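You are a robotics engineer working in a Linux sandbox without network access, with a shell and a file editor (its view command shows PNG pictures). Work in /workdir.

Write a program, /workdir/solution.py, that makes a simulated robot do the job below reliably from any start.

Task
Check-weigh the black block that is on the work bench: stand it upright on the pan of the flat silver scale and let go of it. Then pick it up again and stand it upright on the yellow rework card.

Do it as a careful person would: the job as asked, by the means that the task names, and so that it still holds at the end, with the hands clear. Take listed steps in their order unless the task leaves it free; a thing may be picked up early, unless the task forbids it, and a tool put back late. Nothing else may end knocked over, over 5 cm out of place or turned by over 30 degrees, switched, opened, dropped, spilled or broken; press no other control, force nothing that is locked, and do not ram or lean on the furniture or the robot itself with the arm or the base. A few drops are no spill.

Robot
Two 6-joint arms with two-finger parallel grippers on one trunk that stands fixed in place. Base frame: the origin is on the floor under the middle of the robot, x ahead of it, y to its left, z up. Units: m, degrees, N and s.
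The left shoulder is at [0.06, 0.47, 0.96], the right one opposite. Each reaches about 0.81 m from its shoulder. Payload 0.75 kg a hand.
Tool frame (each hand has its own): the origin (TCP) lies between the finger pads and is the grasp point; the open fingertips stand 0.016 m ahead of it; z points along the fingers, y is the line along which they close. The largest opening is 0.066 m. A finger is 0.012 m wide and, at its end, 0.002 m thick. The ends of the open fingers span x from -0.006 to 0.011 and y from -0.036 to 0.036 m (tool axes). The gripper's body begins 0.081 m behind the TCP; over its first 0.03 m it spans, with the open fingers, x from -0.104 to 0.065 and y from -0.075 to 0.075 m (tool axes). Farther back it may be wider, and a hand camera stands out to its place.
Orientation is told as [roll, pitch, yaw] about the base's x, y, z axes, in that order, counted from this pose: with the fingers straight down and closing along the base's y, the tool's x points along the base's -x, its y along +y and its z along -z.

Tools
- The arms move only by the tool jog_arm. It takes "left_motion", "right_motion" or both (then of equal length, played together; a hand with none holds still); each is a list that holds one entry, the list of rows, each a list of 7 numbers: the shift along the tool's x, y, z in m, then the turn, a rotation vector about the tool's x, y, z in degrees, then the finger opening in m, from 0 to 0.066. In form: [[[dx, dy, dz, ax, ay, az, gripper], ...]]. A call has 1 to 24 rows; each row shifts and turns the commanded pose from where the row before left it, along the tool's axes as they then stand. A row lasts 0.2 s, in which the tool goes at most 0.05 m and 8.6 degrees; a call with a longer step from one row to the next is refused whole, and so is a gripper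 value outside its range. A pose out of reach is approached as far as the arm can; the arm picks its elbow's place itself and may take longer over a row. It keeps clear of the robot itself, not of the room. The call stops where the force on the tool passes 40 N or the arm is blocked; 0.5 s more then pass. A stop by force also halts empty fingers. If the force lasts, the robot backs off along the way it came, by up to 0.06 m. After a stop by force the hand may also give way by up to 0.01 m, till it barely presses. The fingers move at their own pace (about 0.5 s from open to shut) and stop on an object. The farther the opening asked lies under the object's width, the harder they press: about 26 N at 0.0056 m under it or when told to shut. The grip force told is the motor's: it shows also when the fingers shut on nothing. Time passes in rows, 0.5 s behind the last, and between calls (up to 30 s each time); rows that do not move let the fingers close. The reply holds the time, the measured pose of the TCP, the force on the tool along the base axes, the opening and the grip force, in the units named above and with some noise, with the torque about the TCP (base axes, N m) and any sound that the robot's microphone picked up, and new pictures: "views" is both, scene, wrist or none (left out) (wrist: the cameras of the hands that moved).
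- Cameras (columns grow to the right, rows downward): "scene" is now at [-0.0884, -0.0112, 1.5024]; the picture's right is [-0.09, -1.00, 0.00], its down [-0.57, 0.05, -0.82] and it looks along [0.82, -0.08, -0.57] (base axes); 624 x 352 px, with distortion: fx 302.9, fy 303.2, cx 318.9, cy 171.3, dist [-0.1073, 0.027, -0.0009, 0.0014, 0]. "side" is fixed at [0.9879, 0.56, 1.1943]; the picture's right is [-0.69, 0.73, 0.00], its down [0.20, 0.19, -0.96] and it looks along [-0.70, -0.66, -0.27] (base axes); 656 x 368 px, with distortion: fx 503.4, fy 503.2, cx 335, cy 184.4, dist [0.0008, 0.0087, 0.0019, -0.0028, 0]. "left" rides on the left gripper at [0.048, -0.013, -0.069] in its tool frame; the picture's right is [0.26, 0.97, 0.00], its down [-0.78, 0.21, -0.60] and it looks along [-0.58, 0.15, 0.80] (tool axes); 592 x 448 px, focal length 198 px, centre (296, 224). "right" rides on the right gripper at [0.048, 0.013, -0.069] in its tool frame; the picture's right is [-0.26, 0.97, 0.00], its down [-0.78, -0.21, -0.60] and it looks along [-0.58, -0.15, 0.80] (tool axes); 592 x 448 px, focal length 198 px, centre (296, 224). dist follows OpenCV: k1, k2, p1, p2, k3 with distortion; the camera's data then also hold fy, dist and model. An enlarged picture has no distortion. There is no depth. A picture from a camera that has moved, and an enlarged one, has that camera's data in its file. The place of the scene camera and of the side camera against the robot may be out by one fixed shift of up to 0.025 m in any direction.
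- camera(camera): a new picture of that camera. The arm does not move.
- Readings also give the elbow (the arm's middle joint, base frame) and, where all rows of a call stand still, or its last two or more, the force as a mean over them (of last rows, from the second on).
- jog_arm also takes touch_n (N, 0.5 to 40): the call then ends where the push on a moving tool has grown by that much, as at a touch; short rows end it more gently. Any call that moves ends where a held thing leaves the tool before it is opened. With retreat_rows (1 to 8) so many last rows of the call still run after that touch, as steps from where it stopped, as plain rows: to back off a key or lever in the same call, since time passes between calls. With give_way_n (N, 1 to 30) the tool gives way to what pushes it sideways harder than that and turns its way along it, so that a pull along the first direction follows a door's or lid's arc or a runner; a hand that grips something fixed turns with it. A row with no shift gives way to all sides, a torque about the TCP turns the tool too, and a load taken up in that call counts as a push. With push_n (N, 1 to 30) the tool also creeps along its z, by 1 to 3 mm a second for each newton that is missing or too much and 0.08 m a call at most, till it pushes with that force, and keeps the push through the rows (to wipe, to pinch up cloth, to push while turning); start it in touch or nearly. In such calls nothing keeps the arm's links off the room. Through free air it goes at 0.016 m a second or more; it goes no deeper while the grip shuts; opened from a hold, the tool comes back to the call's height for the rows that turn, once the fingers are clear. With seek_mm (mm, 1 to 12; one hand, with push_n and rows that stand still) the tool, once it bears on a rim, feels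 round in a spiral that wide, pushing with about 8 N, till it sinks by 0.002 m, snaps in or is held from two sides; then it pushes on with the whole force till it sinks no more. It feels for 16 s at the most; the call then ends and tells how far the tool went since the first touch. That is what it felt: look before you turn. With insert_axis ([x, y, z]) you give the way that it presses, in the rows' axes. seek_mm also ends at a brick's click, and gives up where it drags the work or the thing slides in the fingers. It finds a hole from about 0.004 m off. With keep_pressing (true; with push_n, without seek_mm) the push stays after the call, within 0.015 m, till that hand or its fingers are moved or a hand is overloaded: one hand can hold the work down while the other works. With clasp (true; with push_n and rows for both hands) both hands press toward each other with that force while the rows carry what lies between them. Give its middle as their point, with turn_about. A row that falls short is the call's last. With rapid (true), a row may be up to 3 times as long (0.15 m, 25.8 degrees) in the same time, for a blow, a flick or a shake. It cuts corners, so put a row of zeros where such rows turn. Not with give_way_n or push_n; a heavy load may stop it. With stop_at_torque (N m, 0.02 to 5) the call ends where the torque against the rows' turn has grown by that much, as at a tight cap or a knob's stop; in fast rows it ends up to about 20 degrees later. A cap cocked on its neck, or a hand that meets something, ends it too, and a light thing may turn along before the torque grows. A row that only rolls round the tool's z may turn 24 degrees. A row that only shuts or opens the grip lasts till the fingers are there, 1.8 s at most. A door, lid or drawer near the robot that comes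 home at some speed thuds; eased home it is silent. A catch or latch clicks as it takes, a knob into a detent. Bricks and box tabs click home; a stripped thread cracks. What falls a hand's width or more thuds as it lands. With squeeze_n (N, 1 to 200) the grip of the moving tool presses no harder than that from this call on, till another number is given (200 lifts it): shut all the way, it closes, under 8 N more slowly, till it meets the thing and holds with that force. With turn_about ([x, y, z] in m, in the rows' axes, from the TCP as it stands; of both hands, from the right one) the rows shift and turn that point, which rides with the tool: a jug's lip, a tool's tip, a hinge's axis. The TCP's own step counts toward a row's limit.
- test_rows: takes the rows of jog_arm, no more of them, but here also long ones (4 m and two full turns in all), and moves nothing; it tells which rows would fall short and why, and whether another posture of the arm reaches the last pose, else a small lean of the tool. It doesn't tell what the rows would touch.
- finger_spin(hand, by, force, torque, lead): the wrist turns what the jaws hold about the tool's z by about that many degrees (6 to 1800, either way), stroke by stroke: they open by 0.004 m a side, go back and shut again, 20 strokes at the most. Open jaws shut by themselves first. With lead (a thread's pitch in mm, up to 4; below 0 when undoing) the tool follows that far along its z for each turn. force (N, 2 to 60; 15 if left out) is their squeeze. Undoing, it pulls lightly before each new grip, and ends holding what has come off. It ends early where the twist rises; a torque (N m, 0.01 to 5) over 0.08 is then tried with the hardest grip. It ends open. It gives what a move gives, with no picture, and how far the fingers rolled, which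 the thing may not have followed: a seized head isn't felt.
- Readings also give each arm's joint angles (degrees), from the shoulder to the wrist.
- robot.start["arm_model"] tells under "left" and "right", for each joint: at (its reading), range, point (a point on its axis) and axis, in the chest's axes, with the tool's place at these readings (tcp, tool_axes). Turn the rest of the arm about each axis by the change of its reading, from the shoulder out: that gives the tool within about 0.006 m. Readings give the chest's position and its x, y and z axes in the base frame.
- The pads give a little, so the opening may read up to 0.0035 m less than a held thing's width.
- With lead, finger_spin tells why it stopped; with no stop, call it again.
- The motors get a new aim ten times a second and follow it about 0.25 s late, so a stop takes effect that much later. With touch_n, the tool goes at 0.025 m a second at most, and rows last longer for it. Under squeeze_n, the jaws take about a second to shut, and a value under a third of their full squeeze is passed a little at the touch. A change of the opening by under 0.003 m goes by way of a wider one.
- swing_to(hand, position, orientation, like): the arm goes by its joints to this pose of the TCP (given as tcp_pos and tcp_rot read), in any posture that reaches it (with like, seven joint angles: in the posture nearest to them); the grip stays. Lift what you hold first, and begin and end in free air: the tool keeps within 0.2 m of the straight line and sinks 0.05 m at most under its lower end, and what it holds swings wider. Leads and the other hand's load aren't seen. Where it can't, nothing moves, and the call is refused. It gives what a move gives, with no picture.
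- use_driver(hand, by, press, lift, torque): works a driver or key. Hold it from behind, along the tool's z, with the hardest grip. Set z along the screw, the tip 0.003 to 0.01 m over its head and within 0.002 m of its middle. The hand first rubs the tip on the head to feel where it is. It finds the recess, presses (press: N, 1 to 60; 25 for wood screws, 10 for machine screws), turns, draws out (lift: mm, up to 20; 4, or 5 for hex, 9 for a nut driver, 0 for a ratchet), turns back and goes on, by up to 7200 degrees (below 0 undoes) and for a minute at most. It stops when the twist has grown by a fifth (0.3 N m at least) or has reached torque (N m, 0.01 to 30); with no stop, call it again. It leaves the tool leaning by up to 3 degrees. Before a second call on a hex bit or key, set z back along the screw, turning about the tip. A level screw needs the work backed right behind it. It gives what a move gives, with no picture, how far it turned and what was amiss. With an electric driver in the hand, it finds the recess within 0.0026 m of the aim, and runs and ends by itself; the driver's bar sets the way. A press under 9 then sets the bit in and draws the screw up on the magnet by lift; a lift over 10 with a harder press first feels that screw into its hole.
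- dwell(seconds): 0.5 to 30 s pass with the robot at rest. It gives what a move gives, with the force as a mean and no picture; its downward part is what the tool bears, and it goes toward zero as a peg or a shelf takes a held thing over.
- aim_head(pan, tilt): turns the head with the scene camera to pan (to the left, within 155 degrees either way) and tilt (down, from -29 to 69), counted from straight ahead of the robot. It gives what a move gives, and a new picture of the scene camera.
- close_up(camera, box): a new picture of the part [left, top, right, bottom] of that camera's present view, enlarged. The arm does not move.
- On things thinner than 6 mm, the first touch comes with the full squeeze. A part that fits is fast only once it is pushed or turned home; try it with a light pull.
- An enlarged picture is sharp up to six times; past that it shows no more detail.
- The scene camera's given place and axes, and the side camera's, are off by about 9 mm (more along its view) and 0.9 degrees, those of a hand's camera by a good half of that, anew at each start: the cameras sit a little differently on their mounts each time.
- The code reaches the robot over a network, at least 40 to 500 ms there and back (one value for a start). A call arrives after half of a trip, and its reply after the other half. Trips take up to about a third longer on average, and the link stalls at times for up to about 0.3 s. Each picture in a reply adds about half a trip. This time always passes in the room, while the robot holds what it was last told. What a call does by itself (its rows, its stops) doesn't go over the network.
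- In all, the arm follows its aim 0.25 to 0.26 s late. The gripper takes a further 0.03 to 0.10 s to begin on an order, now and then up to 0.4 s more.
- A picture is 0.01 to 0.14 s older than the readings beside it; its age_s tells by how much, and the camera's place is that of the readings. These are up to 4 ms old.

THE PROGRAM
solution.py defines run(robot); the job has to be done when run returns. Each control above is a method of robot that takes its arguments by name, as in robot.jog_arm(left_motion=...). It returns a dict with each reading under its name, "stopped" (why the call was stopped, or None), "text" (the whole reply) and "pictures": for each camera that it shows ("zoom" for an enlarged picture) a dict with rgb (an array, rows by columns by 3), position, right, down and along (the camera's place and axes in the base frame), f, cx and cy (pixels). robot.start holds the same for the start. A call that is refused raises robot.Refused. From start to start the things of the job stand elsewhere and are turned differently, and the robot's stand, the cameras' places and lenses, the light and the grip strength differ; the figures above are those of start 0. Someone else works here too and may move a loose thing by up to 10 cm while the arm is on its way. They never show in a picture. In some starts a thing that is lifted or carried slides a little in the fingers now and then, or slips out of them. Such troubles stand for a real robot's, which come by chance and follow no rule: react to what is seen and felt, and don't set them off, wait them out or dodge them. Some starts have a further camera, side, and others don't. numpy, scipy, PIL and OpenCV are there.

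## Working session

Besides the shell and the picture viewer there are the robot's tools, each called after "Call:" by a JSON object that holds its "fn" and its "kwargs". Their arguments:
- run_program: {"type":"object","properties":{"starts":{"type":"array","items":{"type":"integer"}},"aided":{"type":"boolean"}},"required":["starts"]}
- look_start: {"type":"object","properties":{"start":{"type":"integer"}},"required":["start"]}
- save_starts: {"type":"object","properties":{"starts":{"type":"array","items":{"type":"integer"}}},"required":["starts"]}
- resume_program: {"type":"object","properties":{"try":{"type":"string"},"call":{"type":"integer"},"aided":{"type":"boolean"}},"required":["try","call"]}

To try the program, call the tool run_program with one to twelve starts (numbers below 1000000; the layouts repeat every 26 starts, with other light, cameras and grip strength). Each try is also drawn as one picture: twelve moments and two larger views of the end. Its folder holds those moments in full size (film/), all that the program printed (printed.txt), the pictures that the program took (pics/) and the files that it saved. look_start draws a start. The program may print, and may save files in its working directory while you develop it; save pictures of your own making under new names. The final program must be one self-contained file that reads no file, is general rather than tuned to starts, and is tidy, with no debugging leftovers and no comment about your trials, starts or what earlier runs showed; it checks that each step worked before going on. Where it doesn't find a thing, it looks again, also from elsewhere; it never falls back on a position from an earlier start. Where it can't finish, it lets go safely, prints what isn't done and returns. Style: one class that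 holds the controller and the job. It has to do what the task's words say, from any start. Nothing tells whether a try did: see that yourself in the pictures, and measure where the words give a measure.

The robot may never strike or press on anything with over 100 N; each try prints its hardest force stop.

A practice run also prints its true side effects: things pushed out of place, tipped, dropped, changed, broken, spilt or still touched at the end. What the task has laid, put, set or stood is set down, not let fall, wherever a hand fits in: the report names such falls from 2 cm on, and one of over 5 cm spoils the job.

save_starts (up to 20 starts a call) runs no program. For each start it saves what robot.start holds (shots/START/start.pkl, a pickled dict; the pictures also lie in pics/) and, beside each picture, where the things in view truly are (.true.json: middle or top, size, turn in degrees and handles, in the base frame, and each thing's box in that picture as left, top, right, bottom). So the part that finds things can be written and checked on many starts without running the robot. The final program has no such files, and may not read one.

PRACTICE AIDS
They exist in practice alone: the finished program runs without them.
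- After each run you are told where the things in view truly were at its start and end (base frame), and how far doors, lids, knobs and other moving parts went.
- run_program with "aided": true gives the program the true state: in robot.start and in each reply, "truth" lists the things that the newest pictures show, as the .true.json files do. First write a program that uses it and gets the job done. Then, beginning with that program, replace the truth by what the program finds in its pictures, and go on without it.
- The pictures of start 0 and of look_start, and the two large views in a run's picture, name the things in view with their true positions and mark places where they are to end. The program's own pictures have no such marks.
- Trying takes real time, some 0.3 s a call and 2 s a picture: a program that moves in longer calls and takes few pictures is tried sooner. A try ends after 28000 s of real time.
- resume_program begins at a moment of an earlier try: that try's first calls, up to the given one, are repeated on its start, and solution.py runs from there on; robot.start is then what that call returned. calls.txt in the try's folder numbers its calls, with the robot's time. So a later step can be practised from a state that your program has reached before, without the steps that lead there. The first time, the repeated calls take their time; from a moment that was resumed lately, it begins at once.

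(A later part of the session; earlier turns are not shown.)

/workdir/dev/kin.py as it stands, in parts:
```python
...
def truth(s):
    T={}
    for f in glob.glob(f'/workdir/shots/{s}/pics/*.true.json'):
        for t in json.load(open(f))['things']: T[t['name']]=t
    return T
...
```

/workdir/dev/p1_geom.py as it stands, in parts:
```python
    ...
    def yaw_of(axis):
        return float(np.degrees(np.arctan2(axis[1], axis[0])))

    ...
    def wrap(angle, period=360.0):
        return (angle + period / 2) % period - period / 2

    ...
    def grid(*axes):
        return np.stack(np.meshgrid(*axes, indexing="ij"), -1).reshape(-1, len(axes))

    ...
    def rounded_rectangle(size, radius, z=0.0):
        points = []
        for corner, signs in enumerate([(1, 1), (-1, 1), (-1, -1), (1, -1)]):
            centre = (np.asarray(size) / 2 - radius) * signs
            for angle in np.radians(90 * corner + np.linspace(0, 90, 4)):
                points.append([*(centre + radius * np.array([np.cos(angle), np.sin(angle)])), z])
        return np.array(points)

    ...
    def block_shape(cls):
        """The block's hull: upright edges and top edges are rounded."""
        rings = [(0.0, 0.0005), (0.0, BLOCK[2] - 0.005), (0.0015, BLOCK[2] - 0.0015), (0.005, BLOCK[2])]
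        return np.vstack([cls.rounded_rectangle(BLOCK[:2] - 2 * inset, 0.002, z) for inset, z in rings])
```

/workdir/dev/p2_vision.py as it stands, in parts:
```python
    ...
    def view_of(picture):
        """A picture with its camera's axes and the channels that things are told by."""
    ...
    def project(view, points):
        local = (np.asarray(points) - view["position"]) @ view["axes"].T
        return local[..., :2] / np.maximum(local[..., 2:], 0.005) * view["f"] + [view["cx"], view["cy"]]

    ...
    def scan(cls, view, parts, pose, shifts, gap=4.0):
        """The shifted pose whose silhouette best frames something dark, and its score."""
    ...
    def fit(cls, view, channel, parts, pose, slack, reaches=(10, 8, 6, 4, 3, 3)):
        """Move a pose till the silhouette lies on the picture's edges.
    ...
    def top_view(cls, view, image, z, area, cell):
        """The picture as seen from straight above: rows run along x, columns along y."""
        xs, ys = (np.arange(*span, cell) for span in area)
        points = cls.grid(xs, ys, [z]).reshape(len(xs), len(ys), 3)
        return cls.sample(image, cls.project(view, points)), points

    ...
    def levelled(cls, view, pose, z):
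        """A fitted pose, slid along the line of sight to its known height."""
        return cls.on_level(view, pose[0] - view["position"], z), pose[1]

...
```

View /workdir/dev/s.png

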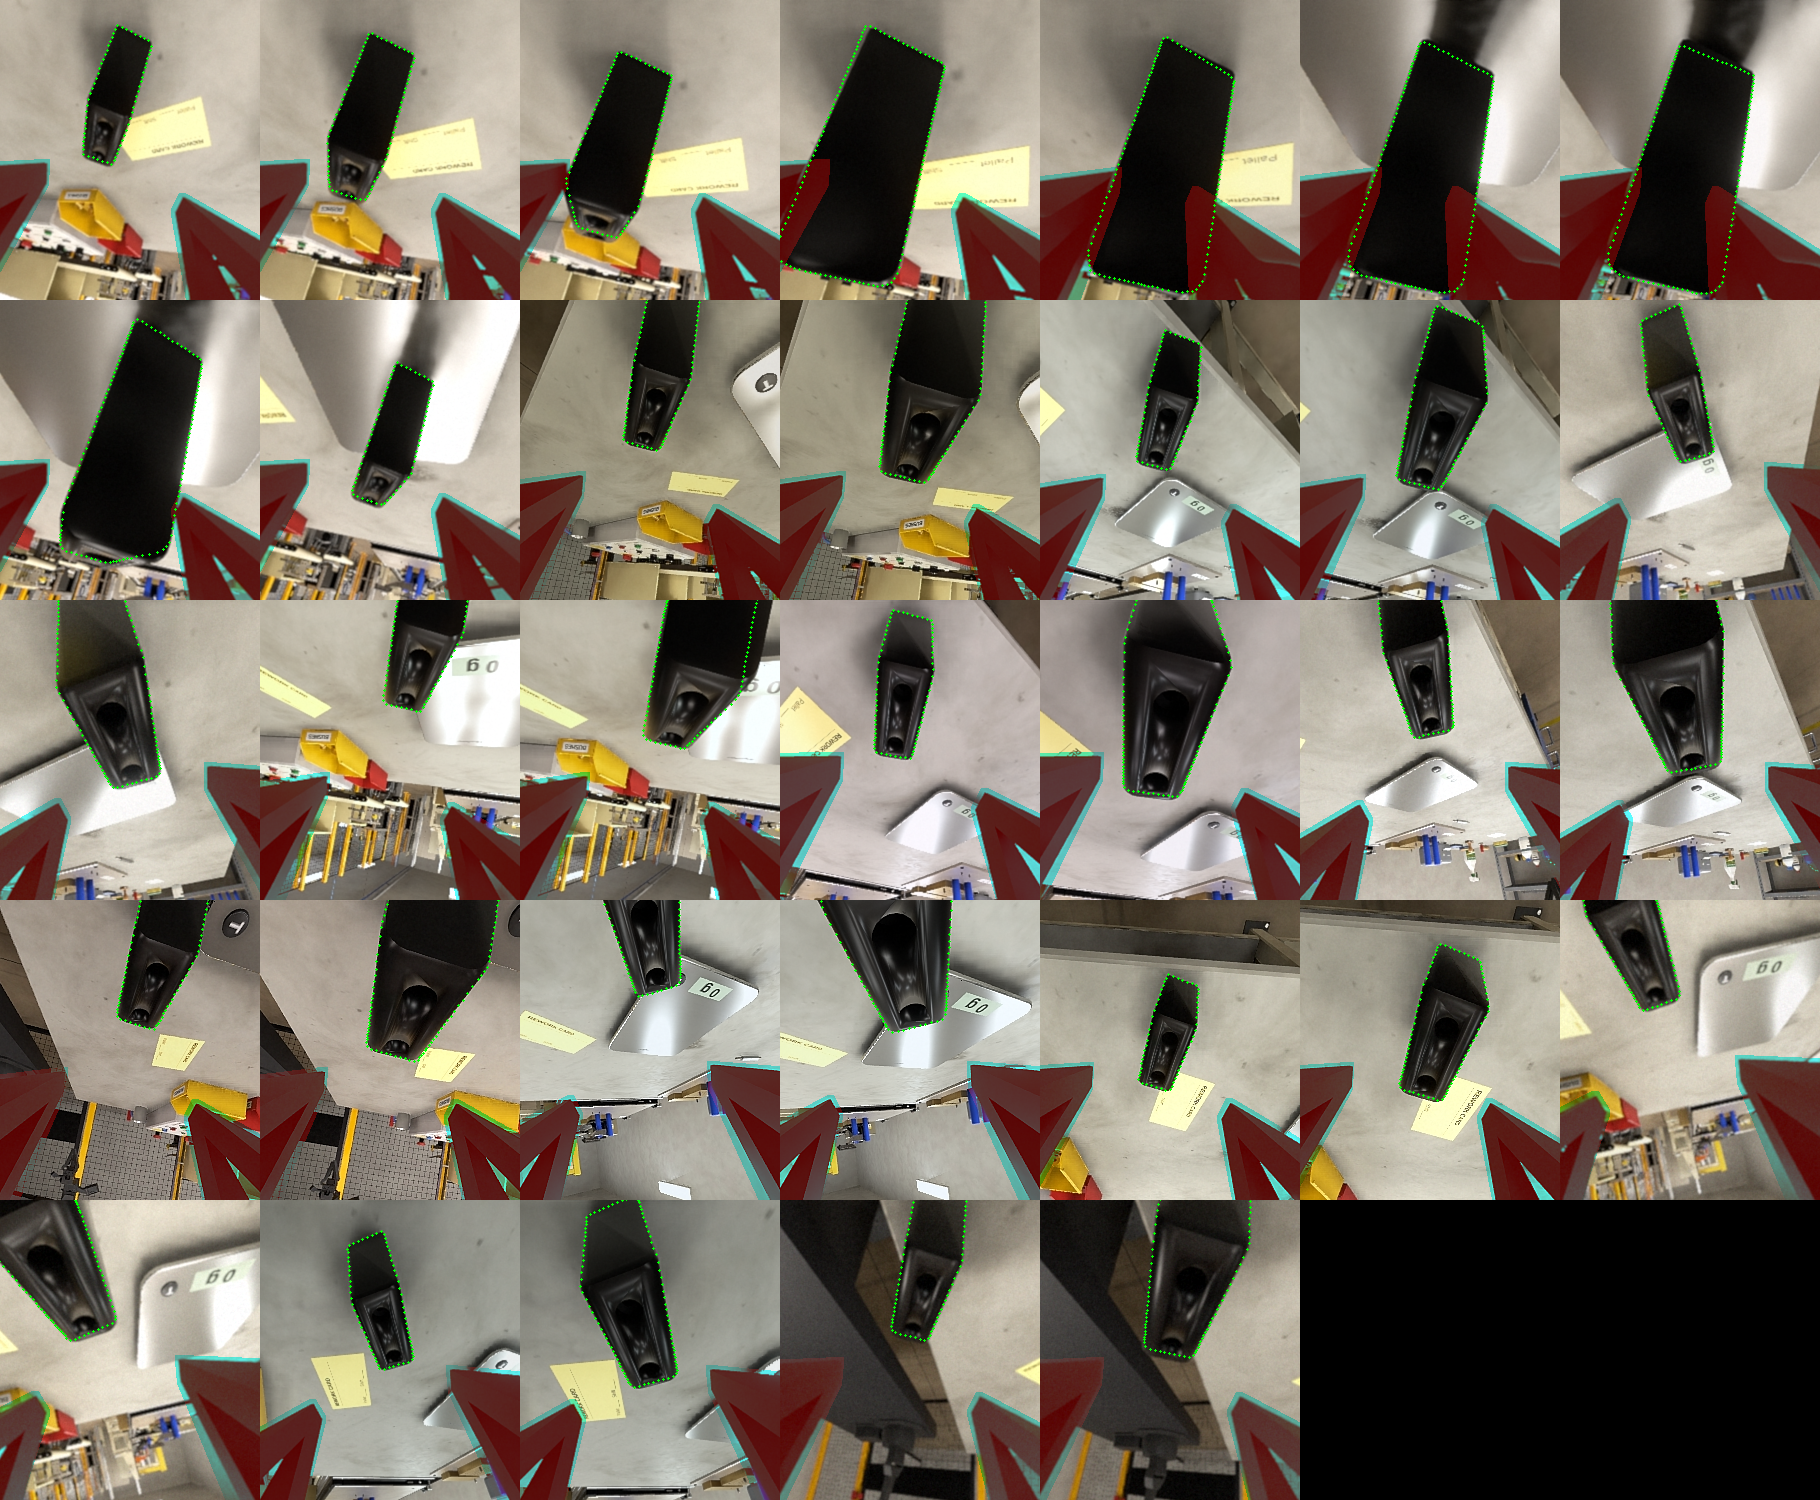

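```bash
cd /workdir/dev && cat > p0_head.py <<'E'
"""Check-weigh the black block on the scale, then stand it on the rework card.

Lengths are in m, angles in degrees, all in the robot's base frame. A pose is a
pair (position, rotation matrix). A thing's origin is the middle of its foot,
or of its top face if it is flat; its x runs along its longer side. A hand's
heading is the direction in which its fingers lean away from straight down.
"""
import cv2
import numpy as np
from scipy.spatial.transform import Rotation

# The bench and the things on it.
BENCH_Z = 0.85
WORK_AREA = ((0.18, 0.76), (-0.34, 0.52))
BLOCK = np.array([0.072, 0.036, 0.096])
CARD = np.array([0.127, 0.076])
SCALE = np.array([0.22, 0.17])
SCALE_HEIGHT = 0.018
PAN = np.array([0.140, 0.146])
PAN_OFFSET = 0.018
DISPLAY = ((-0.086, 0.0), (0.024, 0.060))
TARE_BUTTON = ((-0.086, -0.055), (0.018, 0.018))

# The robot.
UP = np.array([0.0, 0.0, 1.0])
FINGERS_DOWN = np.diag([-1.0, 1.0, -1.0])
SHOULDERS = {"left": np.array([0.06, 0.47, 0.96]), "right": np.array([0.06, -0.47, 0.96])}
UPPER_ARM, ELBOW_OFFSET, FOREARM, HAND_LENGTH = 0.3059, 11.2, 0.3, 0.2
OPEN = 0.066
FINGERTIP = np.array([[0.0135, 0.0462, -0.009], [0.0091, 0.033, 0.016],
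                      [-0.0012, 0.033, 0.016], [-0.0057, 0.033, -0.009]])

# How the job is done.
PARKED = {"left": np.array([0.36, 0.45, 1.11]), "right": np.array([0.36, -0.45, 1.11])}
TRAVEL_Z = 1.06
GRIP_HEIGHT = 0.062
STAND_OFFS = (0.14, 0.09, 0.045, 0.0)
CARRY_GAP = 0.03
LEANS = np.arange(10, 60, 5)
HEADINGS = np.arange(-180, 180, 5)
EASY_REACH, FULL_REACH = 0.57, 0.6
MOST_CARRIES = 12


class CheckWeigher:
    """Finds the things with the head camera and grips by the hand cameras.

    The head camera and each arm disagree by some centimetres, so the fingers are
    guided by what their own camera sees, and the held block by where the head
    camera sees it against its goal.
    """

    def __init__(self, robot):
        self.robot = robot
        self.readings = dict(robot.start)
        self.head = robot.start["pictures"]["scene"]
        self.aims = {hand: self.tool(hand) for hand in SHOULDERS}
        self.openings = {hand: OPEN for hand in SHOULDERS}
        self.mounts = {}    # hand -> its camera's position and axes in the tool frame
        self.shifts = {}    # hand -> a place as that arm reads it, less the same as the head sees it
        self.seen = {}      # thing -> its latest pose, as the head sees it
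        self.held = None    # the held block's pose in the tool frame
        self.weighed = False

E
cat > p3_look.py <<'E'
    # ------------------------------------------------------------ looking

    def face(self, pan=8, tilt=47):
        self.head = self.call("aim_head", pan=pan, tilt=tilt)["pictures"]["scene"]

    def look_at(self, area):
        """An enlarged head picture of this part of the bench, or None if it is out of view."""
        head = self.head
        local = (self.grid(*area, [BENCH_Z]) - head["position"]) @ np.array([head["right"], head["down"], head["along"]]).T
        lens = np.array([[head["f"], 0, head["cx"]], [0, head.get("fy", head["f"]), head["cy"]], [0, 0, 1]])
        pixels = cv2.projectPoints(local, np.zeros(3), np.zeros(3), lens,
                                   np.array(head.get("dist", np.zeros(5)), float))[0][:, 0]
        low, high = np.clip([pixels.min(axis=0), pixels.max(axis=0)], 0, head["rgb"].shape[1::-1])
        if (high - low).min() < 20:
            return None
        return self.view_of(self.call("close_up", camera="scene", box=[int(v) for v in (*low, *high)])["pictures"]["zoom"])

    @staticmethod
    def around(position, radius):
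        return tuple((value - radius, value + radius) for value in position[:2])

    def search(self, thing, area):
        view = self.look_at(area)
        finder = {"block": self.find_block, "scale": self.find_scale, "card": self.find_card}[thing]
        return finder(view, area) if view else None

    def locate(self, thing):
        """Look for a thing where it last was, else all over the bench, and measure it from close up."""
        (near, far), (right, left) = WORK_AREA
        tiles = [(xs, (y - 0.24, y + 0.24)) for xs in ((near + 0.14, far + 0.04), (near - 0.04, far - 0.2))
                 for y in np.linspace(right + 0.2, left - 0.2, 3)]
        pose = self.seen.pop(thing, None)
        if pose:
            pose = self.search(thing, self.around(pose[0], 0.16))
        for pan in (None, 25, -10):
            if pose:
                break
            if pan is not None:
                self.face(pan)
            for area in [WORK_AREA] + tiles:
                glimpse = self.search(thing, area)
                pose = glimpse and self.search(thing, self.around(glimpse[0], 0.16))
                if pose:
                    break
            if pan is not None:
                self.face()
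                pose = pose and self.search(thing, self.around(pose[0], 0.16))
        if not pose:
            raise LookupError(f"the {thing} isn't in sight")
        if thing == "block" and self.is_standing(pose):
            pose = self.levelled(self.head, pose, BENCH_Z)
            on_scale = self.levelled(self.head, pose, BENCH_Z + SCALE_HEIGHT)
            if self.lies_within(on_scale[0], self.seen["scale"], SCALE):
                pose = on_scale
        self.seen[thing] = pose
        self.note("locate", thing=thing, pose=pose, dbg=self.dbg)  # DEV
        return pose

    @staticmethod
    def is_standing(block):
        return block[1][2, 2] > 0.9

    @staticmethod
    def lies_within(position, pose, size):
        return bool((np.abs((position - pose[0]) @ pose[1])[..., :2] <= np.asarray(size) / 2).all())

    def goal(self, name):
        """The pose and the size of the pan or of the card."""
        if name == "card":
            return self.seen["card"], CARD
        position, rotation = self.seen["scale"]
        return (position + PAN_OFFSET * rotation[:, 0], rotation), PAN

    def bare_spots(self):
        """Places between the arms where the bench is clear enough to stand the block."""
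        area, cell = ((0.2, 0.68), (-0.34, 0.36)), 0.004
        view = self.look_at(area)
        grey, points = self.top_view(view, view["grey"] / view["pale"], BENCH_Z, area, cell)
        grey = np.nan_to_num(grey)
        rough = cv2.morphologyEx(grey, cv2.MORPH_GRADIENT, np.ones((3, 3)))
        taken = (grey < 0.5) | (cv2.medianBlur(rough, 3) > 0.2)
        for thing, size in (("scale", SCALE), ("card", CARD)):
            if thing in self.seen:
                position, rotation = self.seen[thing]
                taken |= (np.abs((points - position) @ rotation)[..., :2] < size / 2 + 0.01).all(axis=2)
        room = cv2.distanceTransform(np.pad(np.uint8(~taken), 1), cv2.DIST_L2, 5)[1:-1, 1:-1] * cell
        points, room = points[::5, ::5].reshape(-1, 3), room[::5, ::5].ravel()
        self.note("bare", taken=taken, grey=grey)  # DEV
        return points[room > 0.06], room[room > 0.06]

    def calibrate(self, hand):
        """Find where a hand's camera sits, from its own fingertips against the bench."""
        fingers, span = [FINGERTIP, FINGERTIP * [1, -1, 1]], np.arange(-0.014, 0.015, 0.002)
        for inward in (0.0, 0.1, 0.2):
            if inward:
                self.move(hand, (PARKED[hand] + [0.03, -inward * np.sign(PARKED[hand][1]), 0], FINGERS_DOWN))
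            view = self.view_of(self.call("camera", camera=hand)["pictures"][hand])
            pose, _ = self.scan(view, fingers, self.tool(hand), self.grid(span, span, span), gap=3.0)
            (position, rotation), share = self.fit(view, "dark", fingers, pose, [0.01] * 3 + [0.5] * 3, (6, 5, 4, 3, 3))
            self.note("calibrate", hand=hand, share=share, d=(position - self.tool(hand)[0]) @ rotation)  # DEV
            if share > 0.55:
                self.mounts[hand] = ((view["position"] - position) @ rotation, view["axes"] @ rotation)
                return
        raise RuntimeError(f"the {hand} camera doesn't show its fingertips")

    def hand_view(self, hand):
        """A hand camera's picture, with the fingers masked."""
        view = self.view_of(self.call("camera", camera=hand)["pictures"][hand])
        (position, rotation), (offset, axes) = self.tool(hand), self.mounts[hand]
        view.update(position=position + rotation @ offset, axes=axes @ rotation.T)
        finger = FINGERTIP + [0, (self.width(hand) - OPEN) / 2, 0]
        finger[[0, 3]] += 1.6 * (finger[[0, 3]] - finger[[1, 2]])
        hidden = np.zeros(view["grey"].shape, np.uint8)
        for side in (1, -1):
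            cv2.fillPoly(hidden, [np.int32(self.project(view, position + finger * [1, side, 1] @ rotation.T))], 1)
        view["hidden"] = cv2.dilate(hidden, np.ones((7, 7))) > 0
        return view

    def block_by_hand(self, hand, expected, radius, turn_slack):
        """The block's pose as this arm reads it, near where it is expected."""
        view, shape, span = self.hand_view(hand), [self.block_shape()], np.arange(-radius, radius + 1e-4, 0.004)
        heights = [-0.015, 0, 0.015] if radius > 0.02 else [0.0]
        pose, _ = self.scan(view, shape, expected, self.grid(span, span, heights), gap=5.0)
        pose, share = self.fit(view, "dark", shape, pose, [0.02, 0.02, 0.012] + [turn_slack] * 3,
                               (14, 12, 10, 8, 6, 4, 3, 3))
        self.note("by_hand", hand=hand, share=share, pose=pose, expected=expected, tool=self.tool(hand), view=view)  # DEV
        if share < 0.55:
            raise RuntimeError(f"the block isn't where the {hand} hand expects it")
        return pose

    def held_block(self, hand):
        position, rotation = self.tool(hand)
        return position + rotation @ self.held[0], rotation @ self.held[1]

    def sight_held_block(self, hand, view):
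        """Tie the arm's readings to where the head sees the foot of the held block."""
        position, rotation = self.held_block(hand)
        expected, span = position - self.shifts[hand], np.arange(-0.051, 0.052, 0.003)
        foot = [np.vstack([self.rounded_rectangle(BLOCK[:2], 0.002, z) for z in (0.0, 0.05)])]
        pose, _ = self.scan(view, foot, (expected, rotation), self.grid(span, span, [0.0]), gap=5.0)
        pose, share = self.fit(view, "dark", foot, pose, [0.02, 0.02, 0.01, 2, 2, 5])
        self.note("held", hand=hand, share=share, pose=self.levelled(view, pose, expected[2]), expected=expected, view=view, raw=pose)  # DEV
        if share > 0.35:
            self.shifts[hand] = position - self.levelled(view, pose, expected[2])[0]
        return share > 0.35

    def goal_stays(self, name, view):
        """Whether the part of the goal that the hand leaves in view is still where it was."""
        thing = "card" if name == "card" else "scale"
        channel, shape = (("unyellow", self.rounded_rectangle(CARD, 0.0)) if name == "card"
                          else ("edge", self.rounded_rectangle(SCALE, 0.018)))
        view = dict(view, hidden=cv2.dilate(np.uint8(view["grey"] < 0.45 * view["pale"]), np.ones((5, 5))) > 0)
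        pose, share = self.fit(view, channel, [shape], self.seen[thing], [0.005, 0.005, 0.01, 0.5, 0.5, 2], (6, 4, 3, 3))
        self.note("stays", thing=thing, share=share, pose=pose, was=self.seen[thing])  # DEV
        return share > 0.5

E
cat > p4_move.py <<'E'
    # ------------------------------------------------------------ moving

    def call(self, name, **arguments):
        reply = getattr(self.robot, name)(**arguments)
        self.readings.update(reply)
        self.record(name, arguments, reply)  # DEV
        return reply

    def tool(self, hand):
        turn = Rotation.from_euler("xyz", self.readings[f"{hand}_tcp_rot"], degrees=True).as_matrix()
        return np.array(self.readings[f"{hand}_tcp_pos"], float), turn @ FINGERS_DOWN

    def width(self, hand):
        return self.readings[f"{hand}_grip_width"]

    def holds_block(self, hand):
        return abs(self.width(hand) - BLOCK[1]) < 0.007

    @staticmethod
    def hand_rotation(heading, lean):
        heading, lean = np.broadcast_arrays(heading, lean)
        turns = Rotation.from_euler("ZY", np.column_stack([heading.ravel(), -lean.ravel()]), degrees=True)
        return turns.as_matrix().reshape(heading.shape + (3, 3)) @ FINGERS_DOWN

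    def move(self, hand, *poses, pace=0.04):
        """Lead the commanded pose straight through these poses, easing in and out of each leg."""
        rows = []
        for position, rotation in poses:
            start, turned = self.aims[hand]
            turn = Rotation.from_matrix(turned.T @ rotation).as_rotvec(degrees=True)
            count = int(np.ceil(max(np.linalg.norm(position - start) / pace, np.linalg.norm(turn) / 8, 0.01) * 1.3))
            shares = np.minimum(np.minimum(np.arange(count), np.arange(count)[::-1]) + 1.0, max(count / 8, 1))
            for share in shares / shares.sum():
                rows.append([float(v) for v in (*(share * (position - start) @ turned), *(share * turn), self.openings[hand])])
                turned = turned @ Rotation.from_rotvec(share * turn, degrees=True).as_matrix()
            self.aims[hand] = (np.array(position), rotation)
        for first in range(0, len(rows), 24):
            stopped = self.call("jog_arm", **{f"{hand}_motion": [rows[first:first + 24]]})["stopped"]
            if stopped:
                self.aims[hand] = self.tool(hand)
                raise RuntimeError(f"the {hand} arm was stopped ({stopped})")

    def set_fingers(self, hand, opening):
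        self.openings[hand] = opening
        self.move(hand, self.aims[hand], self.aims[hand])

    def nudge(self, hand, pose, pace=0.012):
        """Move by what is missing to this pose, which carries the soft arm's sag along."""
        (position, rotation), (aim, aimed) = self.tool(hand), self.aims[hand]
        aim = pose[0] + np.clip(aim - position, -0.04, 0.04)
        if self.stretch(hand, aim, pose[1]) > FULL_REACH:
            raise RuntimeError(f"the {hand} arm can't reach that far")
        lag = np.clip(Rotation.from_matrix(aimed @ rotation.T).as_rotvec(degrees=True), -4, 4)
        self.move(hand, (aim, Rotation.from_rotvec(lag, degrees=True).as_matrix() @ pose[1]), pace=pace)

    def settle(self, hand, pose, tolerance):
        """Nudge till the tool reads within the tolerance (level, height) of this pose."""
        for _ in range(6):
            miss = pose[0] - self.tool(hand)[0]
            if np.hypot(*miss[:2]) < tolerance[0] and abs(miss[2]) < tolerance[1]:
                return
            self.nudge(hand, pose)

    def travel(self, hand, pose):
        """Take the empty hand to a pose, above everything that stands on the bench."""
        (start, turned), (end, rotation) = self.aims[hand], pose
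        high_start, high_end = (np.array([*p[:2], max(p[2], TRAVEL_Z)]) for p in (start, end))
        middle = (high_start + high_end) / 2
        self.move(hand, (high_start, turned), (middle, self.halfway(hand, middle, turned, rotation)),
                  (high_end, rotation), pose)

    def halfway(self, hand, position, first, second):
        """The rotation between two others, going round by the side that faces away from the shoulder."""
        outward = self.yaw_of(position - SHOULDERS[hand])
        one, other = (self.wrap(self.yaw_of(rotation[:, 1]) - 90 - outward) for rotation in (first, second))
        first, second = self.turn((other - one) / 2) @ first, self.turn((one - other) / 2) @ second
        return Rotation.from_matrix([first, second]).mean().as_matrix()

    def withdraw(self, hand):
        """Draw the fingers straight back off the block, keeping it midway between them."""
        position, rotation = self.tool(hand)
        for distance in (0.02, 0.045, 0.075, 0.11):
            self.nudge(hand, (position - distance * rotation[:, 2], rotation))

    def park(self, hand):
        """Take the open hand out of the head's view; the swing makes its commanded pose exactly known."""
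        self.openings[hand] = OPEN
        self.travel(hand, (PARKED[hand], FINGERS_DOWN))
        try:
            self.call("swing_to", hand=hand, position=PARKED[hand].tolist(), orientation=[0, 0, 0],
                      like=[4, -10, 0, 92, 0, 98, 4])
        except self.robot.Refused:
            self.aims[hand] = self.tool(hand)

E
cat > p5_plan.py <<'E'
    # ------------------------------------------------------------ planning

    @staticmethod
    def stretch(hand, position, rotation):
        """The distance from the shoulder to the wrist."""
        return np.linalg.norm(position - HAND_LENGTH * rotation[..., 2] - SHOULDERS[hand], axis=-1)

    @classmethod
    def strain(cls, hand, position, rotation, reach):
        """How awkward a pose is for the arm; infinite near its limits or with its wrist straight."""
        wrist = position - HAND_LENGTH * rotation[..., 2] - SHOULDERS[hand]
        stretch, level = np.linalg.norm(wrist, axis=-1), np.hypot(wrist[..., 0], wrist[..., 1])
        at_shoulder, at_wrist = (np.arccos(np.clip((a ** 2 + stretch ** 2 - b ** 2) / (2 * a * stretch), -1, 1))
                                 for a, b in ((UPPER_ARM, FOREARM), (FOREARM, UPPER_ARM)))
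        rise = np.arctan2(wrist[..., 2], level)
        shoulder = 90 - np.degrees(rise + at_shoulder) - ELBOW_OFFSET
        outward, slope = wrist * [1, 1, 0] / level[..., None], (rise - at_wrist)[..., None]
        forearm, under = outward * np.cos(slope) + UP * np.sin(slope), outward * np.sin(slope) - UP * np.cos(slope)
        x, y, z = (rotation[..., axis] for axis in range(3))
        bend = np.degrees(np.arccos(np.clip(np.vecdot(forearm, z), -1, 1)))
        twist = np.degrees(np.arctan2(np.vecdot(np.cross(UP, outward), z), np.vecdot(under, z)))
        roll = np.degrees(np.arctan2(np.vecdot(forearm, y), -np.vecdot(forearm, x)))
        possible = ((stretch < reach) & (level > 0.15) & (shoulder < 68) & (bend > 10) & (bend < 118)
                    & (np.abs(twist) < 110) & (np.abs(roll) < 160))
        strain = (np.maximum(stretch - 0.52, 0) / 0.05) ** 2 + (np.maximum(30 - bend, 0) / 20) ** 2 + (twist / 90) ** 2
        return np.where(possible, strain, np.inf)

    def grip_costs(self, hand, feet, headings, reach=EASY_REACH):
        """The cost of holding the block at these places, by place, heading and lean."""
        shift = self.shifts.get(hand, next(iter(self.shifts.values()), np.zeros(3)))
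        grips = (np.atleast_2d(feet) + shift + GRIP_HEIGHT * UP)[:, None, None]
        headings = np.asarray(headings)[:, None]
        rotation = self.hand_rotation(headings, LEANS)
        away = grips - STAND_OFFS[0] * rotation[..., 2]
        above = away + np.maximum(TRAVEL_Z - away[..., 2:], 0) * UP
        strains = [self.strain(hand, position, rotation, limit) for position, limit in
                   ((grips, reach), (grips + 0.05 * UP, reach + 0.01), (away, reach + 0.015), (above, reach + 0.015))]
        backward = (np.maximum(np.abs(self.wrap(headings)) - 85, 0) / 25) ** 2
        return sum(strains) / 4 + backward + ((LEANS - 30) / 35) ** 2

    def plan(self, name):
        """The next carry toward a goal: straight there, or to a bare spot where a better grip is to be had.

        Returns the hand, its lean, its headings at both ends, and the bare spot or None.
        """
        (foot, rotation), ((goal, goal_rotation), _) = self.seen["block"], self.goal(name)
        grips = self.yaw_of(rotation[:, 0]) + np.array([0, 180])
        askew = np.abs(self.wrap(HEADINGS - self.yaw_of(goal_rotation[:, 0]), 180))[:, None]
        askew = 1.5 * np.minimum(askew / 45, 1) ** 2 * (name == "card")
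        spots = None
        for reach in (EASY_REACH, (EASY_REACH + FULL_REACH) / 2):
            picks = {hand: self.grip_costs(hand, foot, grips, reach)[0] for hand in SHOULDERS}
            places = {hand: self.grip_costs(hand, goal, HEADINGS, reach)[0] + askew for hand in SHOULDERS}
            options = []
            for hand in SHOULDERS:
                costs = picks[hand][:, None] + places[hand]
                grip, heading, lean = np.unravel_index(np.argmin(costs), costs.shape)
                options.append((costs.min(), (hand, LEANS[lean], grips[grip], HEADINGS[heading], None)))
            if not np.isfinite(min(cost for cost, _ in options)):
                spots, room = self.bare_spots() if spots is None else (spots, room)
                rests = {hand: self.grip_costs(hand, spots, HEADINGS, reach - 0.02) for hand in SHOULDERS}
                onward = np.min([(rests[hand] + places[hand].min(axis=0)).min(axis=2) for hand in SHOULDERS], axis=0)
                onward = np.minimum(onward, np.roll(onward, len(HEADINGS) // 2, axis=1))
                onward += (np.maximum(0.1 - room, 0)[:, None] / 0.04) ** 2 + 2 * np.linalg.norm(spots - foot, axis=1)[:, None]
                for hand in SHOULDERS if len(spots) else ():
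                    costs = picks[hand][:, None, None] + rests[hand] + onward[..., None]
                    grip, spot, heading, lean = np.unravel_index(np.argmin(costs), costs.shape)
                    options.append((costs.min(), (hand, LEANS[lean], grips[grip], HEADINGS[heading], spots[spot])))
            cost, carry = min(options, key=lambda option: option[0])
            self.note("plan", name=name, cost=cost, carry=carry, reach=reach)  # DEV
            if np.isfinite(cost):
                return carry
        raise LookupError(f"no arm can bring the block to the {name}")

E
cat > p6_job.py <<'E'
    # ------------------------------------------------------------ the job

    def pick(self, hand, lean, heading):
        """Close in along the fingers, looking at each step, and grip the block across its thickness."""
        if hand not in self.mounts:
            self.calibrate(hand)
        foot = self.seen["block"][0]
        block = (foot + self.shifts.get(hand, np.zeros(3)), self.turn(heading))
        in_block = self.hand_rotation(0, lean)

        def grip(stand_off):
            rotation = block[1] @ in_block
            return block[0] + GRIP_HEIGHT * block[1][:, 2] - stand_off * rotation[:, 2], rotation

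        self.travel(hand, grip(STAND_OFFS[0]))
        block = self.block_by_hand(hand, block, 0.064, 4.0)
        for stand_off in STAND_OFFS[1:]:
            for _ in range(5):
                self.nudge(hand, grip(stand_off))
                block = self.block_by_hand(hand, block, 0.012, 3.0 if stand_off > 0.05 else 0.7)
                miss = np.abs((grip(stand_off)[0] - self.tool(hand)[0]) @ block[1])
                if miss[1] < (0.004 if stand_off else 0.003) and miss.max() < (0.012 if stand_off else 0.006):
                    break
            if miss[1] > 0.008 or miss.max() > 0.02:
                raise RuntimeError(f"the {hand} hand can't be lined up with the block")
        self.shifts[hand] = block[0] - foot
        self.set_fingers(hand, 0.0)
        if not self.holds_block(hand):
            raise RuntimeError(f"the {hand} hand has missed the block")
        position, rotation = self.tool(hand)
        self.held = ((block[0] - position) @ rotation * [1, 0, 1], in_block.T)
        self.note("gripped", hand=hand, held=self.held)  # DEV

    def holding_pose(self, hand, foot, upright):
        """The tool's pose that puts the held block's foot at a place that the head sees."""
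        return foot + self.shifts[hand] - upright @ self.held[0], upright

    def lower(self, hand, pose):
        """Go down in short steps till the arm no longer follows, because the block stands."""
        start = self.tool(hand)[0]
        aim, aimed = self.aims[hand]
        step, stalled = max(start[2] - pose[0][2] - 0.004, 0.006), 0
        for _ in range(16):
            before = self.tool(hand)[0]
            aim = aim + np.clip(pose[0] - before, -0.004, 0.004) * [0.6, 0.6, 0] * (before[2] > pose[0][2] + 0.004) - step * UP
            self.move(hand, (aim, aimed), pace=0.005)
            height = self.tool(hand)[0][2]
            stalled = stalled + 1 if before[2] - height < 0.3 * step and height > aim[2] + 0.004 else 0
            self.note("lower", dz=height - pose[0][2], lag=height - aim[2], stalled=stalled, f=self.readings[f"{hand}_ft_force"])  # DEV
            if stalled >= (2 if height < pose[0][2] + 0.008 else 4):
                self.move(hand, (aim + 0.008 * UP, aimed), pace=0.005)
                return
            step = 0.005
        raise RuntimeError("the block meets nothing to stand on")

    def place(self, hand, name, heading, spot):
        """Carry the held block low over the bench and stand it on its goal, or on a bare spot."""
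        start, gripped = self.tool(hand)
        upright = self.turn(heading - self.yaw_of(gripped[:, 1]) + 90) @ gripped
        foot = self.goal(name)[0][0] if spot is None else spot
        rise = BENCH_Z + SCALE_HEIGHT + CARRY_GAP - self.seen["block"][0][2]
        self.settle(hand, (start + rise * UP, gripped), (0.015, 0.008))
        over = self.holding_pose(hand, foot, upright)[0]
        over[2] = start[2] + rise
        sag = (self.aims[hand][0] - self.tool(hand)[0]) * UP * 0.7
        middle = (start + rise * UP + over) / 2
        self.move(hand, (middle + sag, self.halfway(hand, middle, gripped, upright)), (over + sag, upright), pace=0.025)
        for _ in range(4):
            self.settle(hand, self.holding_pose(hand, foot + 0.02 * UP, upright), (0.003, 0.008))
            self.hand_view(hand)  # DEV
            view = self.look_at(self.around(foot, 0.16))
            if spot is None and not self.goal_stays(name, view):
                raise RuntimeError(f"the {name} has been moved")
            self.sight_held_block(hand, view)
            miss = self.holding_pose(hand, foot, upright)[0] - self.tool(hand)[0]
            if np.hypot(*miss[:2]) < 0.012:
                break
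        self.settle(hand, self.holding_pose(hand, foot + 0.015 * UP, upright), (0.003, 0.008))
        self.lower(hand, self.holding_pose(hand, foot, upright))
        self.sight_held_block(hand, self.look_at(self.around(foot, 0.16)))
        self.set_fingers(hand, OPEN)
        self.held = None
        self.seen["block"] = (foot, upright)
        self.note("released", goal=name if spot is None else "spot")  # DEV

    def stands_on(self, name):
        pose, size = self.goal(name)
        block = self.seen["block"]
        return self.is_standing(block) and self.lies_within(block[0], pose, size - BLOCK[1:2] * (2 if name == "pan" else 1.2))

    def work(self):
        for hand in SHOULDERS:
            self.park(hand)
        self.face()
        for _ in range(MOST_CARRIES):
            for thing in ("scale", "block"):
                self.locate(thing)
            if not self.weighed and self.stands_on("pan"):
                self.weighed = True
            self.locate("card")
            if self.weighed and self.stands_on("card"):
                return
            name = "card" if self.weighed else "pan"
            if not self.is_standing(self.seen["block"]):
                raise LookupError("the block lies")
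            hand, lean, grip_heading, heading, spot = self.plan(name)
            try:
                self.pick(hand, lean, grip_heading)
                self.place(hand, name, heading, spot)
            except RuntimeError as trouble:
                print(trouble)
                self.note("trouble", text=str(trouble))  # DEV
                if self.holds_block(hand):
                    raise
                self.held = None
                self.set_fingers(hand, OPEN)
            self.withdraw(hand)
            self.park(hand)

    def run(self):
        try:
            self.work()
        except (RuntimeError, LookupError) as trouble:
            print("Not done:", trouble)

E
cat > p7_dev.py <<'E'
    log = []  # DEV
    dbg = None  # DEV

    def record(self, name, arguments, reply):  # DEV
        self.log.append((name, arguments, reply))  # DEV

    def note(self, kind, **data):  # DEV
        if "view" in data: data["view"] = {k: v for k, v in data["view"].items() if k in ("position", "axes", "f", "cx", "cy")}  # DEV
        self.log.append(("note:" + kind, data, {"aims": dict(self.aims), "time": self.readings["time"]}))  # DEV

E
cat > p8_run.py <<'E'

def run(robot):
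    CheckWeigher.log = [("start", {}, robot.start)]  # DEV
    import pickle  # DEV
    try: return CheckWeigher(robot).run()  # DEV
    finally: pickle.dump(CheckWeigher.log, open("log.pkl", "wb"))  # DEV
    CheckWeigher(robot).run()
E
sed -i 's/^\(        cls.dbg = .*\)$/\1  # DEV/' p2_vision.py
cat > build.py <<'E'
import sys,glob,re
s=''.join(open(f).read() for f in sorted(glob.glob('/workdir/dev/p[0-9]_*.py')))
if 'final' in sys.argv:
    s=''.join(l for l in s.splitlines(True) if not l.rstrip().endswith('# DEV'))
    s=re.sub(r'\n{4,}','\n\n\n',s)
compile(s,'solution.py','exec')
open('/workdir/solution.py','w').write(s)
print(len(s.splitlines()),'lines')
E
python3 build.py
cat > tp.py <<'E'
import sys,pickle,time,numpy as np
sys.path.insert(0,'/workdir')
from solution import *
from kin import truth
C=CheckWeigher
class R: start=pickle.load(open('/workdir/shots/0/start.pkl','rb'))
for s in range(26):
    T=truth(s); c=C(R); b=T['black block']
    c.seen={'block':(np.array(b['centre'])-[0,0,.048],C.turn(b['yaw'])),'scale':(np.array(T['parts scale']['centre'])+[0,0,.009],C.turn(0)),'card':(np.array(T['rework card']['centre']),C.turn(T['rework card']['yaw']))}
    def bare():
        P=C.grid(np.arange(T['parts scale']['centre'][0]-.19,.6,.02),np.arange(-.28,.3,.02),[.85])
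        room=np.min([np.linalg.norm(np.maximum(np.abs((P-c.seen[t][0])@c.seen[t][1])[:,:2]-z/2-.01,0),axis=1) for t,z in (('scale',SCALE),('card',CARD))],axis=0)
        return P[room>.06],room[room>.06]
    c.bare_spots=bare; out=f'{s:2d} '; t=time.time()
    for name in ('pan','card'):
        for k in range(3):
            h,l,g,hd,spot=c.plan(name); foot=c.goal(name)[0][0] if spot is None else spot
            c.seen['block']=(foot,C.turn(hd)); n=c.log[-1][1]
            out+=f"{h[0]} L{l} {C.wrap(g):.0f}>{hd} {name if spot is None else spot[:2].round(2)} c{n['cost']:.1f}{'!' if n['reach']>EASY_REACH else ''} | "
            if spot is None: break
    print(out,'askew %.0f'%abs(C.wrap(hd-T['rework card']['yaw'],180)),'%.1fs'%(time.time()-t))
E
python3 tp.py
```

```text
798 lines
 0 l L30 -38>-25 pan c0.0 | l L35 -25>-65 card c0.5 |  askew 17 0.0s
 1 l L30 -59>-30 pan c0.0 | l L30 -30>-90 [0.36 0.  ] c1.6 | r L40 90>40 card c1.0 |  askew 3 0.3s
 2 l L30 22>-20 pan c0.1 | l L35 -20>-25 card c0.2 |  askew 7 0.0s
 3 l L40 -98>-35 pan c0.8 | l L30 -35>-90 [ 0.34 -0.04] c1.0 | r L30 90>-15 card c0.3 |  askew 7 0.2s
 4 l L30 -25>-35 pan c0.1 | l L30 -35>-90 [ 0.34 -0.04] c0.8 | r L30 90>30 card c0.1 |  askew 3 0.2s
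 5 r L30 23>90 [0.33 0.04] c0.4 | l L30 -90>-25 pan c0.1 | l L40 -25>-35 card c0.9 |  askew 14 0.3s
 6 l L35 -120>-25 pan c2.3 | l L30 -25>-90 [0.42 0.02] c1.9 | r L45 90>20 card c1.3 |  askew 16 0.4s
 7 l L30 -91>-25 pan c0.2 | l L30 -25>-90 [0.39 0.04] c1.8 | r L40 90>80 card c1.1 |  askew 20 0.2s
 8 r L50 39>50 pan c1.7 | r L50 50>60 card c1.4 |  askew 5 0.0s
 9 l L30 -14>-15 pan c0.1 | l L30 -15>-15 card c0.1 |  askew 1 0.0s
10 l L35 8>-35 pan c0.5 | l L30 -35>-90 [0.34 0.  ] c0.9 | r L25 90>0 card c0.2 |  askew 3 0.2s
11 r L25 39>90 [ 0.34 -0.08] c0.7 | l L35 -90>-40 pan c0.3 | l L35 -40>-90 [ 0.34 -0.08] c1.0 | r L30 90>25 card c0.1 |  askew 0 0.5s
12 l L20 58>-25 pan c0.7 | l L30 -25>-90 [0.36 0.02] c0.8 | r L30 90>45 card c0.1 |  askew 2 0.2s
13 l L45 -69>-35 pan c0.8 | l L35 -35>-90 [ 0.38 -0.04] c2.0 | r L45 90>30 card c1.2 |  askew 2 0.3s
14 l L30 -45>-30 pan c0.0 | l L30 -30>-90 [0.38 0.  ] c0.8 | r L30 90>85 card c0.2 |  askew 2 0.2s
15 l L25 -94>-35 pan c0.2 | l L30 -35>-90 [ 0.37 -0.02] c2.6 | r L40 90>40 card c2.0 |  askew 71 0.5s
16 l L50 -119>-25 pan c3.8 | l L50 -25>-65 card c1.8 |  askew 20 0.0s
17 l L30 -18>-15 pan c0.1 | l L40 -15>-25 card c0.7 |  askew 7 0.0s
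18 l L20 80>-20 pan c0.4 | l L30 -20>-40 card c0.0 |  askew 2 0.0s
19 l L35 -14>-35 pan c0.5 | l L30 -35>-90 [0.39 0.  ] c0.8 | r L30 90>30 card c0.2 |  askew 4 0.4s
20 l L30 -85>-35 pan c0.1 | l L35 -35>-90 [ 0.34 -0.06] c1.6 | r L35 90>75 card c0.8 |  askew 20 0.3s
21 r L25 -13>90 [ 0.34 -0.04] c0.6 | l L30 -90>-35 pan c0.1 | l L45 -35>-55 card c2.4 |  askew 54 0.2s
22 l L40 -23>-30 pan c0.6 | l L30 -30>-90 [0.39 0.02] c2.5 | r L35 90>35 card c1.9 |  askew 70 0.4s
23 l L40 -97>-25 pan c1.2 | l L45 -25>-30 card c1.2 |  askew 14 0.0s
24 r L25 106>90 [ 0.39 -0.04] c1.6 | l L40 -90>-35 pan c0.4 | l L40 -35>-90 [ 0.39 -0.04] c2.5 | r L45 90>60 card c1.6 |  askew 20 0.5s
25 l L25 -17>-30 pan c0.1 | l L30 -30>-90 [0.4  0.02] c1.5 | r L40 90>45 card c0.9 |  askew 3 0.3s
```

```bash
cd /workdir && wc -l solution.py dev/p[0-9]_*.py && ls runs | tail -5 && cat > dev/an.py <<'E'
import pickle,sys,glob,numpy as np
from scipy.spatial.transform import Rotation as Rot
np.set_printoptions(precision=1,suppress=True)
def load(d):
    L=pickle.load(open(d+'/log.pkl','rb')); return L
def tr(r):
    t=r.get('truth') or []
    return t['things'] if isinstance(t,dict) else t
def yaw(R): return np.degrees(np.arctan2(R[1,0],R[0,0]))
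def show(d,verbose):
    L=load(d); T={}; k=0; print('==',d)
    for n,a,r in L:
        if not n.startswith('note'):
            if n!='start': k+=1
            for x in tr(r): T[x['name']]=x
            if r.get('stopped'): print(k,'STOP',r['stopped'])
            if verbose>1 and n in('jog_arm','swing_to'):
                h='left' if ('left_motion' in a or a.get('hand')=='left') else 'right'
                print(k,n,h,len(a[h+'_motion'][0]) if n=='jog_arm' else '',r[h+'_tcp_pos'],r[h+'_tcp_rot'],r[h+'_grip_width'],r[h+'_ft_force'],[l for l in r['text'].splitlines() if 'sound' in l or 'heard' in l])
            continue
        n=n[5:]; b=T.get('black block'); B=f"B {b['centre']} {b['yaw']} t{b['tilt']}" if b else ''
        if n=='locate':
            if verbose: print(k,n,a['thing'],(a['pose'][0]).round(3).tolist(),'%.0f'%yaw(a['pose'][1]),'up %.2f'%a['pose'][1][2,2],np.round(a['dbg'],2).tolist())
        elif n=='by_hand':
            p,R=a['pose']; t,Rt=a['tool']; g=p+.062*R[:,2]
            if verbose: print(k,n,'sh %.2f'%a['share'],'grip in tool',(g-t)@Rt*1000,'jump',(p-a['expected'][0])@R*1000,np.degrees(Rot.from_matrix(a['expected'][1].T@R).as_rotvec()),B)
        elif n=='held':
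            if verbose: print(k,n,'sh %.2f'%a['share'],'corr',(a['pose'][0]-a['expected'])*1000,'rawdz %.0f'%((a['raw'][0][2]-a['expected'][2])*1000),B)
        elif n=='stays':
            if verbose: print(k,n,a['thing'],'sh %.2f'%a['share'],(a['pose'][0]-a['was'][0])*1000)
        elif n=='lower':
            if verbose: print(k,n,'dz %.1f lag %.1f'%(a['dz']*1000,a['lag']*1000),a['stalled'],a['f'])
        elif n=='bare': pass
        elif n=='calibrate':
            if verbose: print(k,n,a['hand'],'%.2f'%a['share'],a['d']*1000)
        elif n=='gripped': print(k,n,a['hand'],a['held'][0]*1000,B)
        else: print(k,n,{x:(np.round(y,3).tolist() if isinstance(y,(np.ndarray,float)) else y) for x,y in a.items() if x!='carry'},[(np.round(c,2).tolist() if not isinstance(c,str) and c is not None else c) for c in a['carry']] if 'carry' in a else '',B)
if __name__=='__main__':
    v=int(sys.argv[1])
    for d in sys.argv[2:]: show(d,v)
E
```

```text
  798 solution.py
   64 dev/p0_head.py
   33 dev/p1_geom.py
  235 dev/p2_vision.py
  156 dev/p3_look.py
   94 dev/p4_move.py
   74 dev/p5_plan.py
  125 dev/p6_job.py
   10 dev/p7_dev.py
    7 dev/p8_run.py
 1596 total
004_start7
004_start8
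004_start9
005_start1
005_start21
```

Call:
{"fn": "run_program", "kwargs": {"starts": [0], "aided": true}}

```text
start 0: the program ran to its end; ended at 119 s after 95 calls; force stops 0; side effects: none; picture: runs/006_start0/film.png
truly, at the start (base frame, m): black block middle [0.452, 0.044, 0.898], turned 142.0 degrees; parts scale pan top [0.509, 0.28, 0.868], turned -90.0 degrees; rework card middle [0.542, 0.061, 0.85], turned -82.0 degrees; parts scale tare button middle [0.405, 0.225, 0.869], slid to -0.0 (shut 0.0, open 0.002); parts scale middle [0.491, 0.28, 0.859], turned -90.0 degrees; oil cup middle [0.66, -0.57, 0.885], turned -90.0 degrees; air valve lever middle [0.64, -0.759, 0.849], turned to 0.0 degrees (shut 0.0, open 90.0); emergency stop button middle [0.775, -0.612, 0.965], slid to 0.0 (shut 0.0, open 0.007); reset button middle [0.775, -0.515, 0.943], slid to -0.0 (shut 0.0, open 0.004)
truly, at the end (base frame, m): black block middle [0.539, 0.055, 0.898], turned 119.0 degrees; parts scale pan top [0.509, 0.28, 0.868], turned -90.0 degrees; rework card middle [0.542, 0.061, 0.85], turned -82.0 degrees; parts scale middle [0.491, 0.28, 0.859], turned -90.0 degrees; parts scale tare button middle [0.405, 0.225, 0.869], slid to -0.0 (shut 0.0, open 0.002); plug gauge middle [0.587, 0.635, 0.856], turned -78.0 degrees; oil cup middle [0.66, -0.57, 0.885], turned -90.0 degrees; stop button middle [0.775, -0.42, 0.943], slid to -0.0 (shut 0.0, open 0.004)
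truly, parts that move: parts scale tare button slides from 0 (shut) to 2 (open) mm: -0 at the start, -0 to -0 on the way, -0 at the end; air valve lever turns from 0 (shut) to 90 (open) degrees: 0 at the start, 0 to 0 on the way, 0 at the end; emergency stop button slides from 0 (shut) to 7 (open) mm: 0 at the start, 0 to 0 on the way, 0 at the end; reset button slides from 0 (shut) to 4 (open) mm: -0 at the start, -0 to -0 on the way, -0 at the end; stop button slides from 0 (shut) to 4 (open) mm: -0 at the start, -0 to -0 on the way, -0 at the end; line start button slides from 0 (shut) to 4 (open) mm: -0 at the start, -0 to -0 on the way, -0 at the end
```

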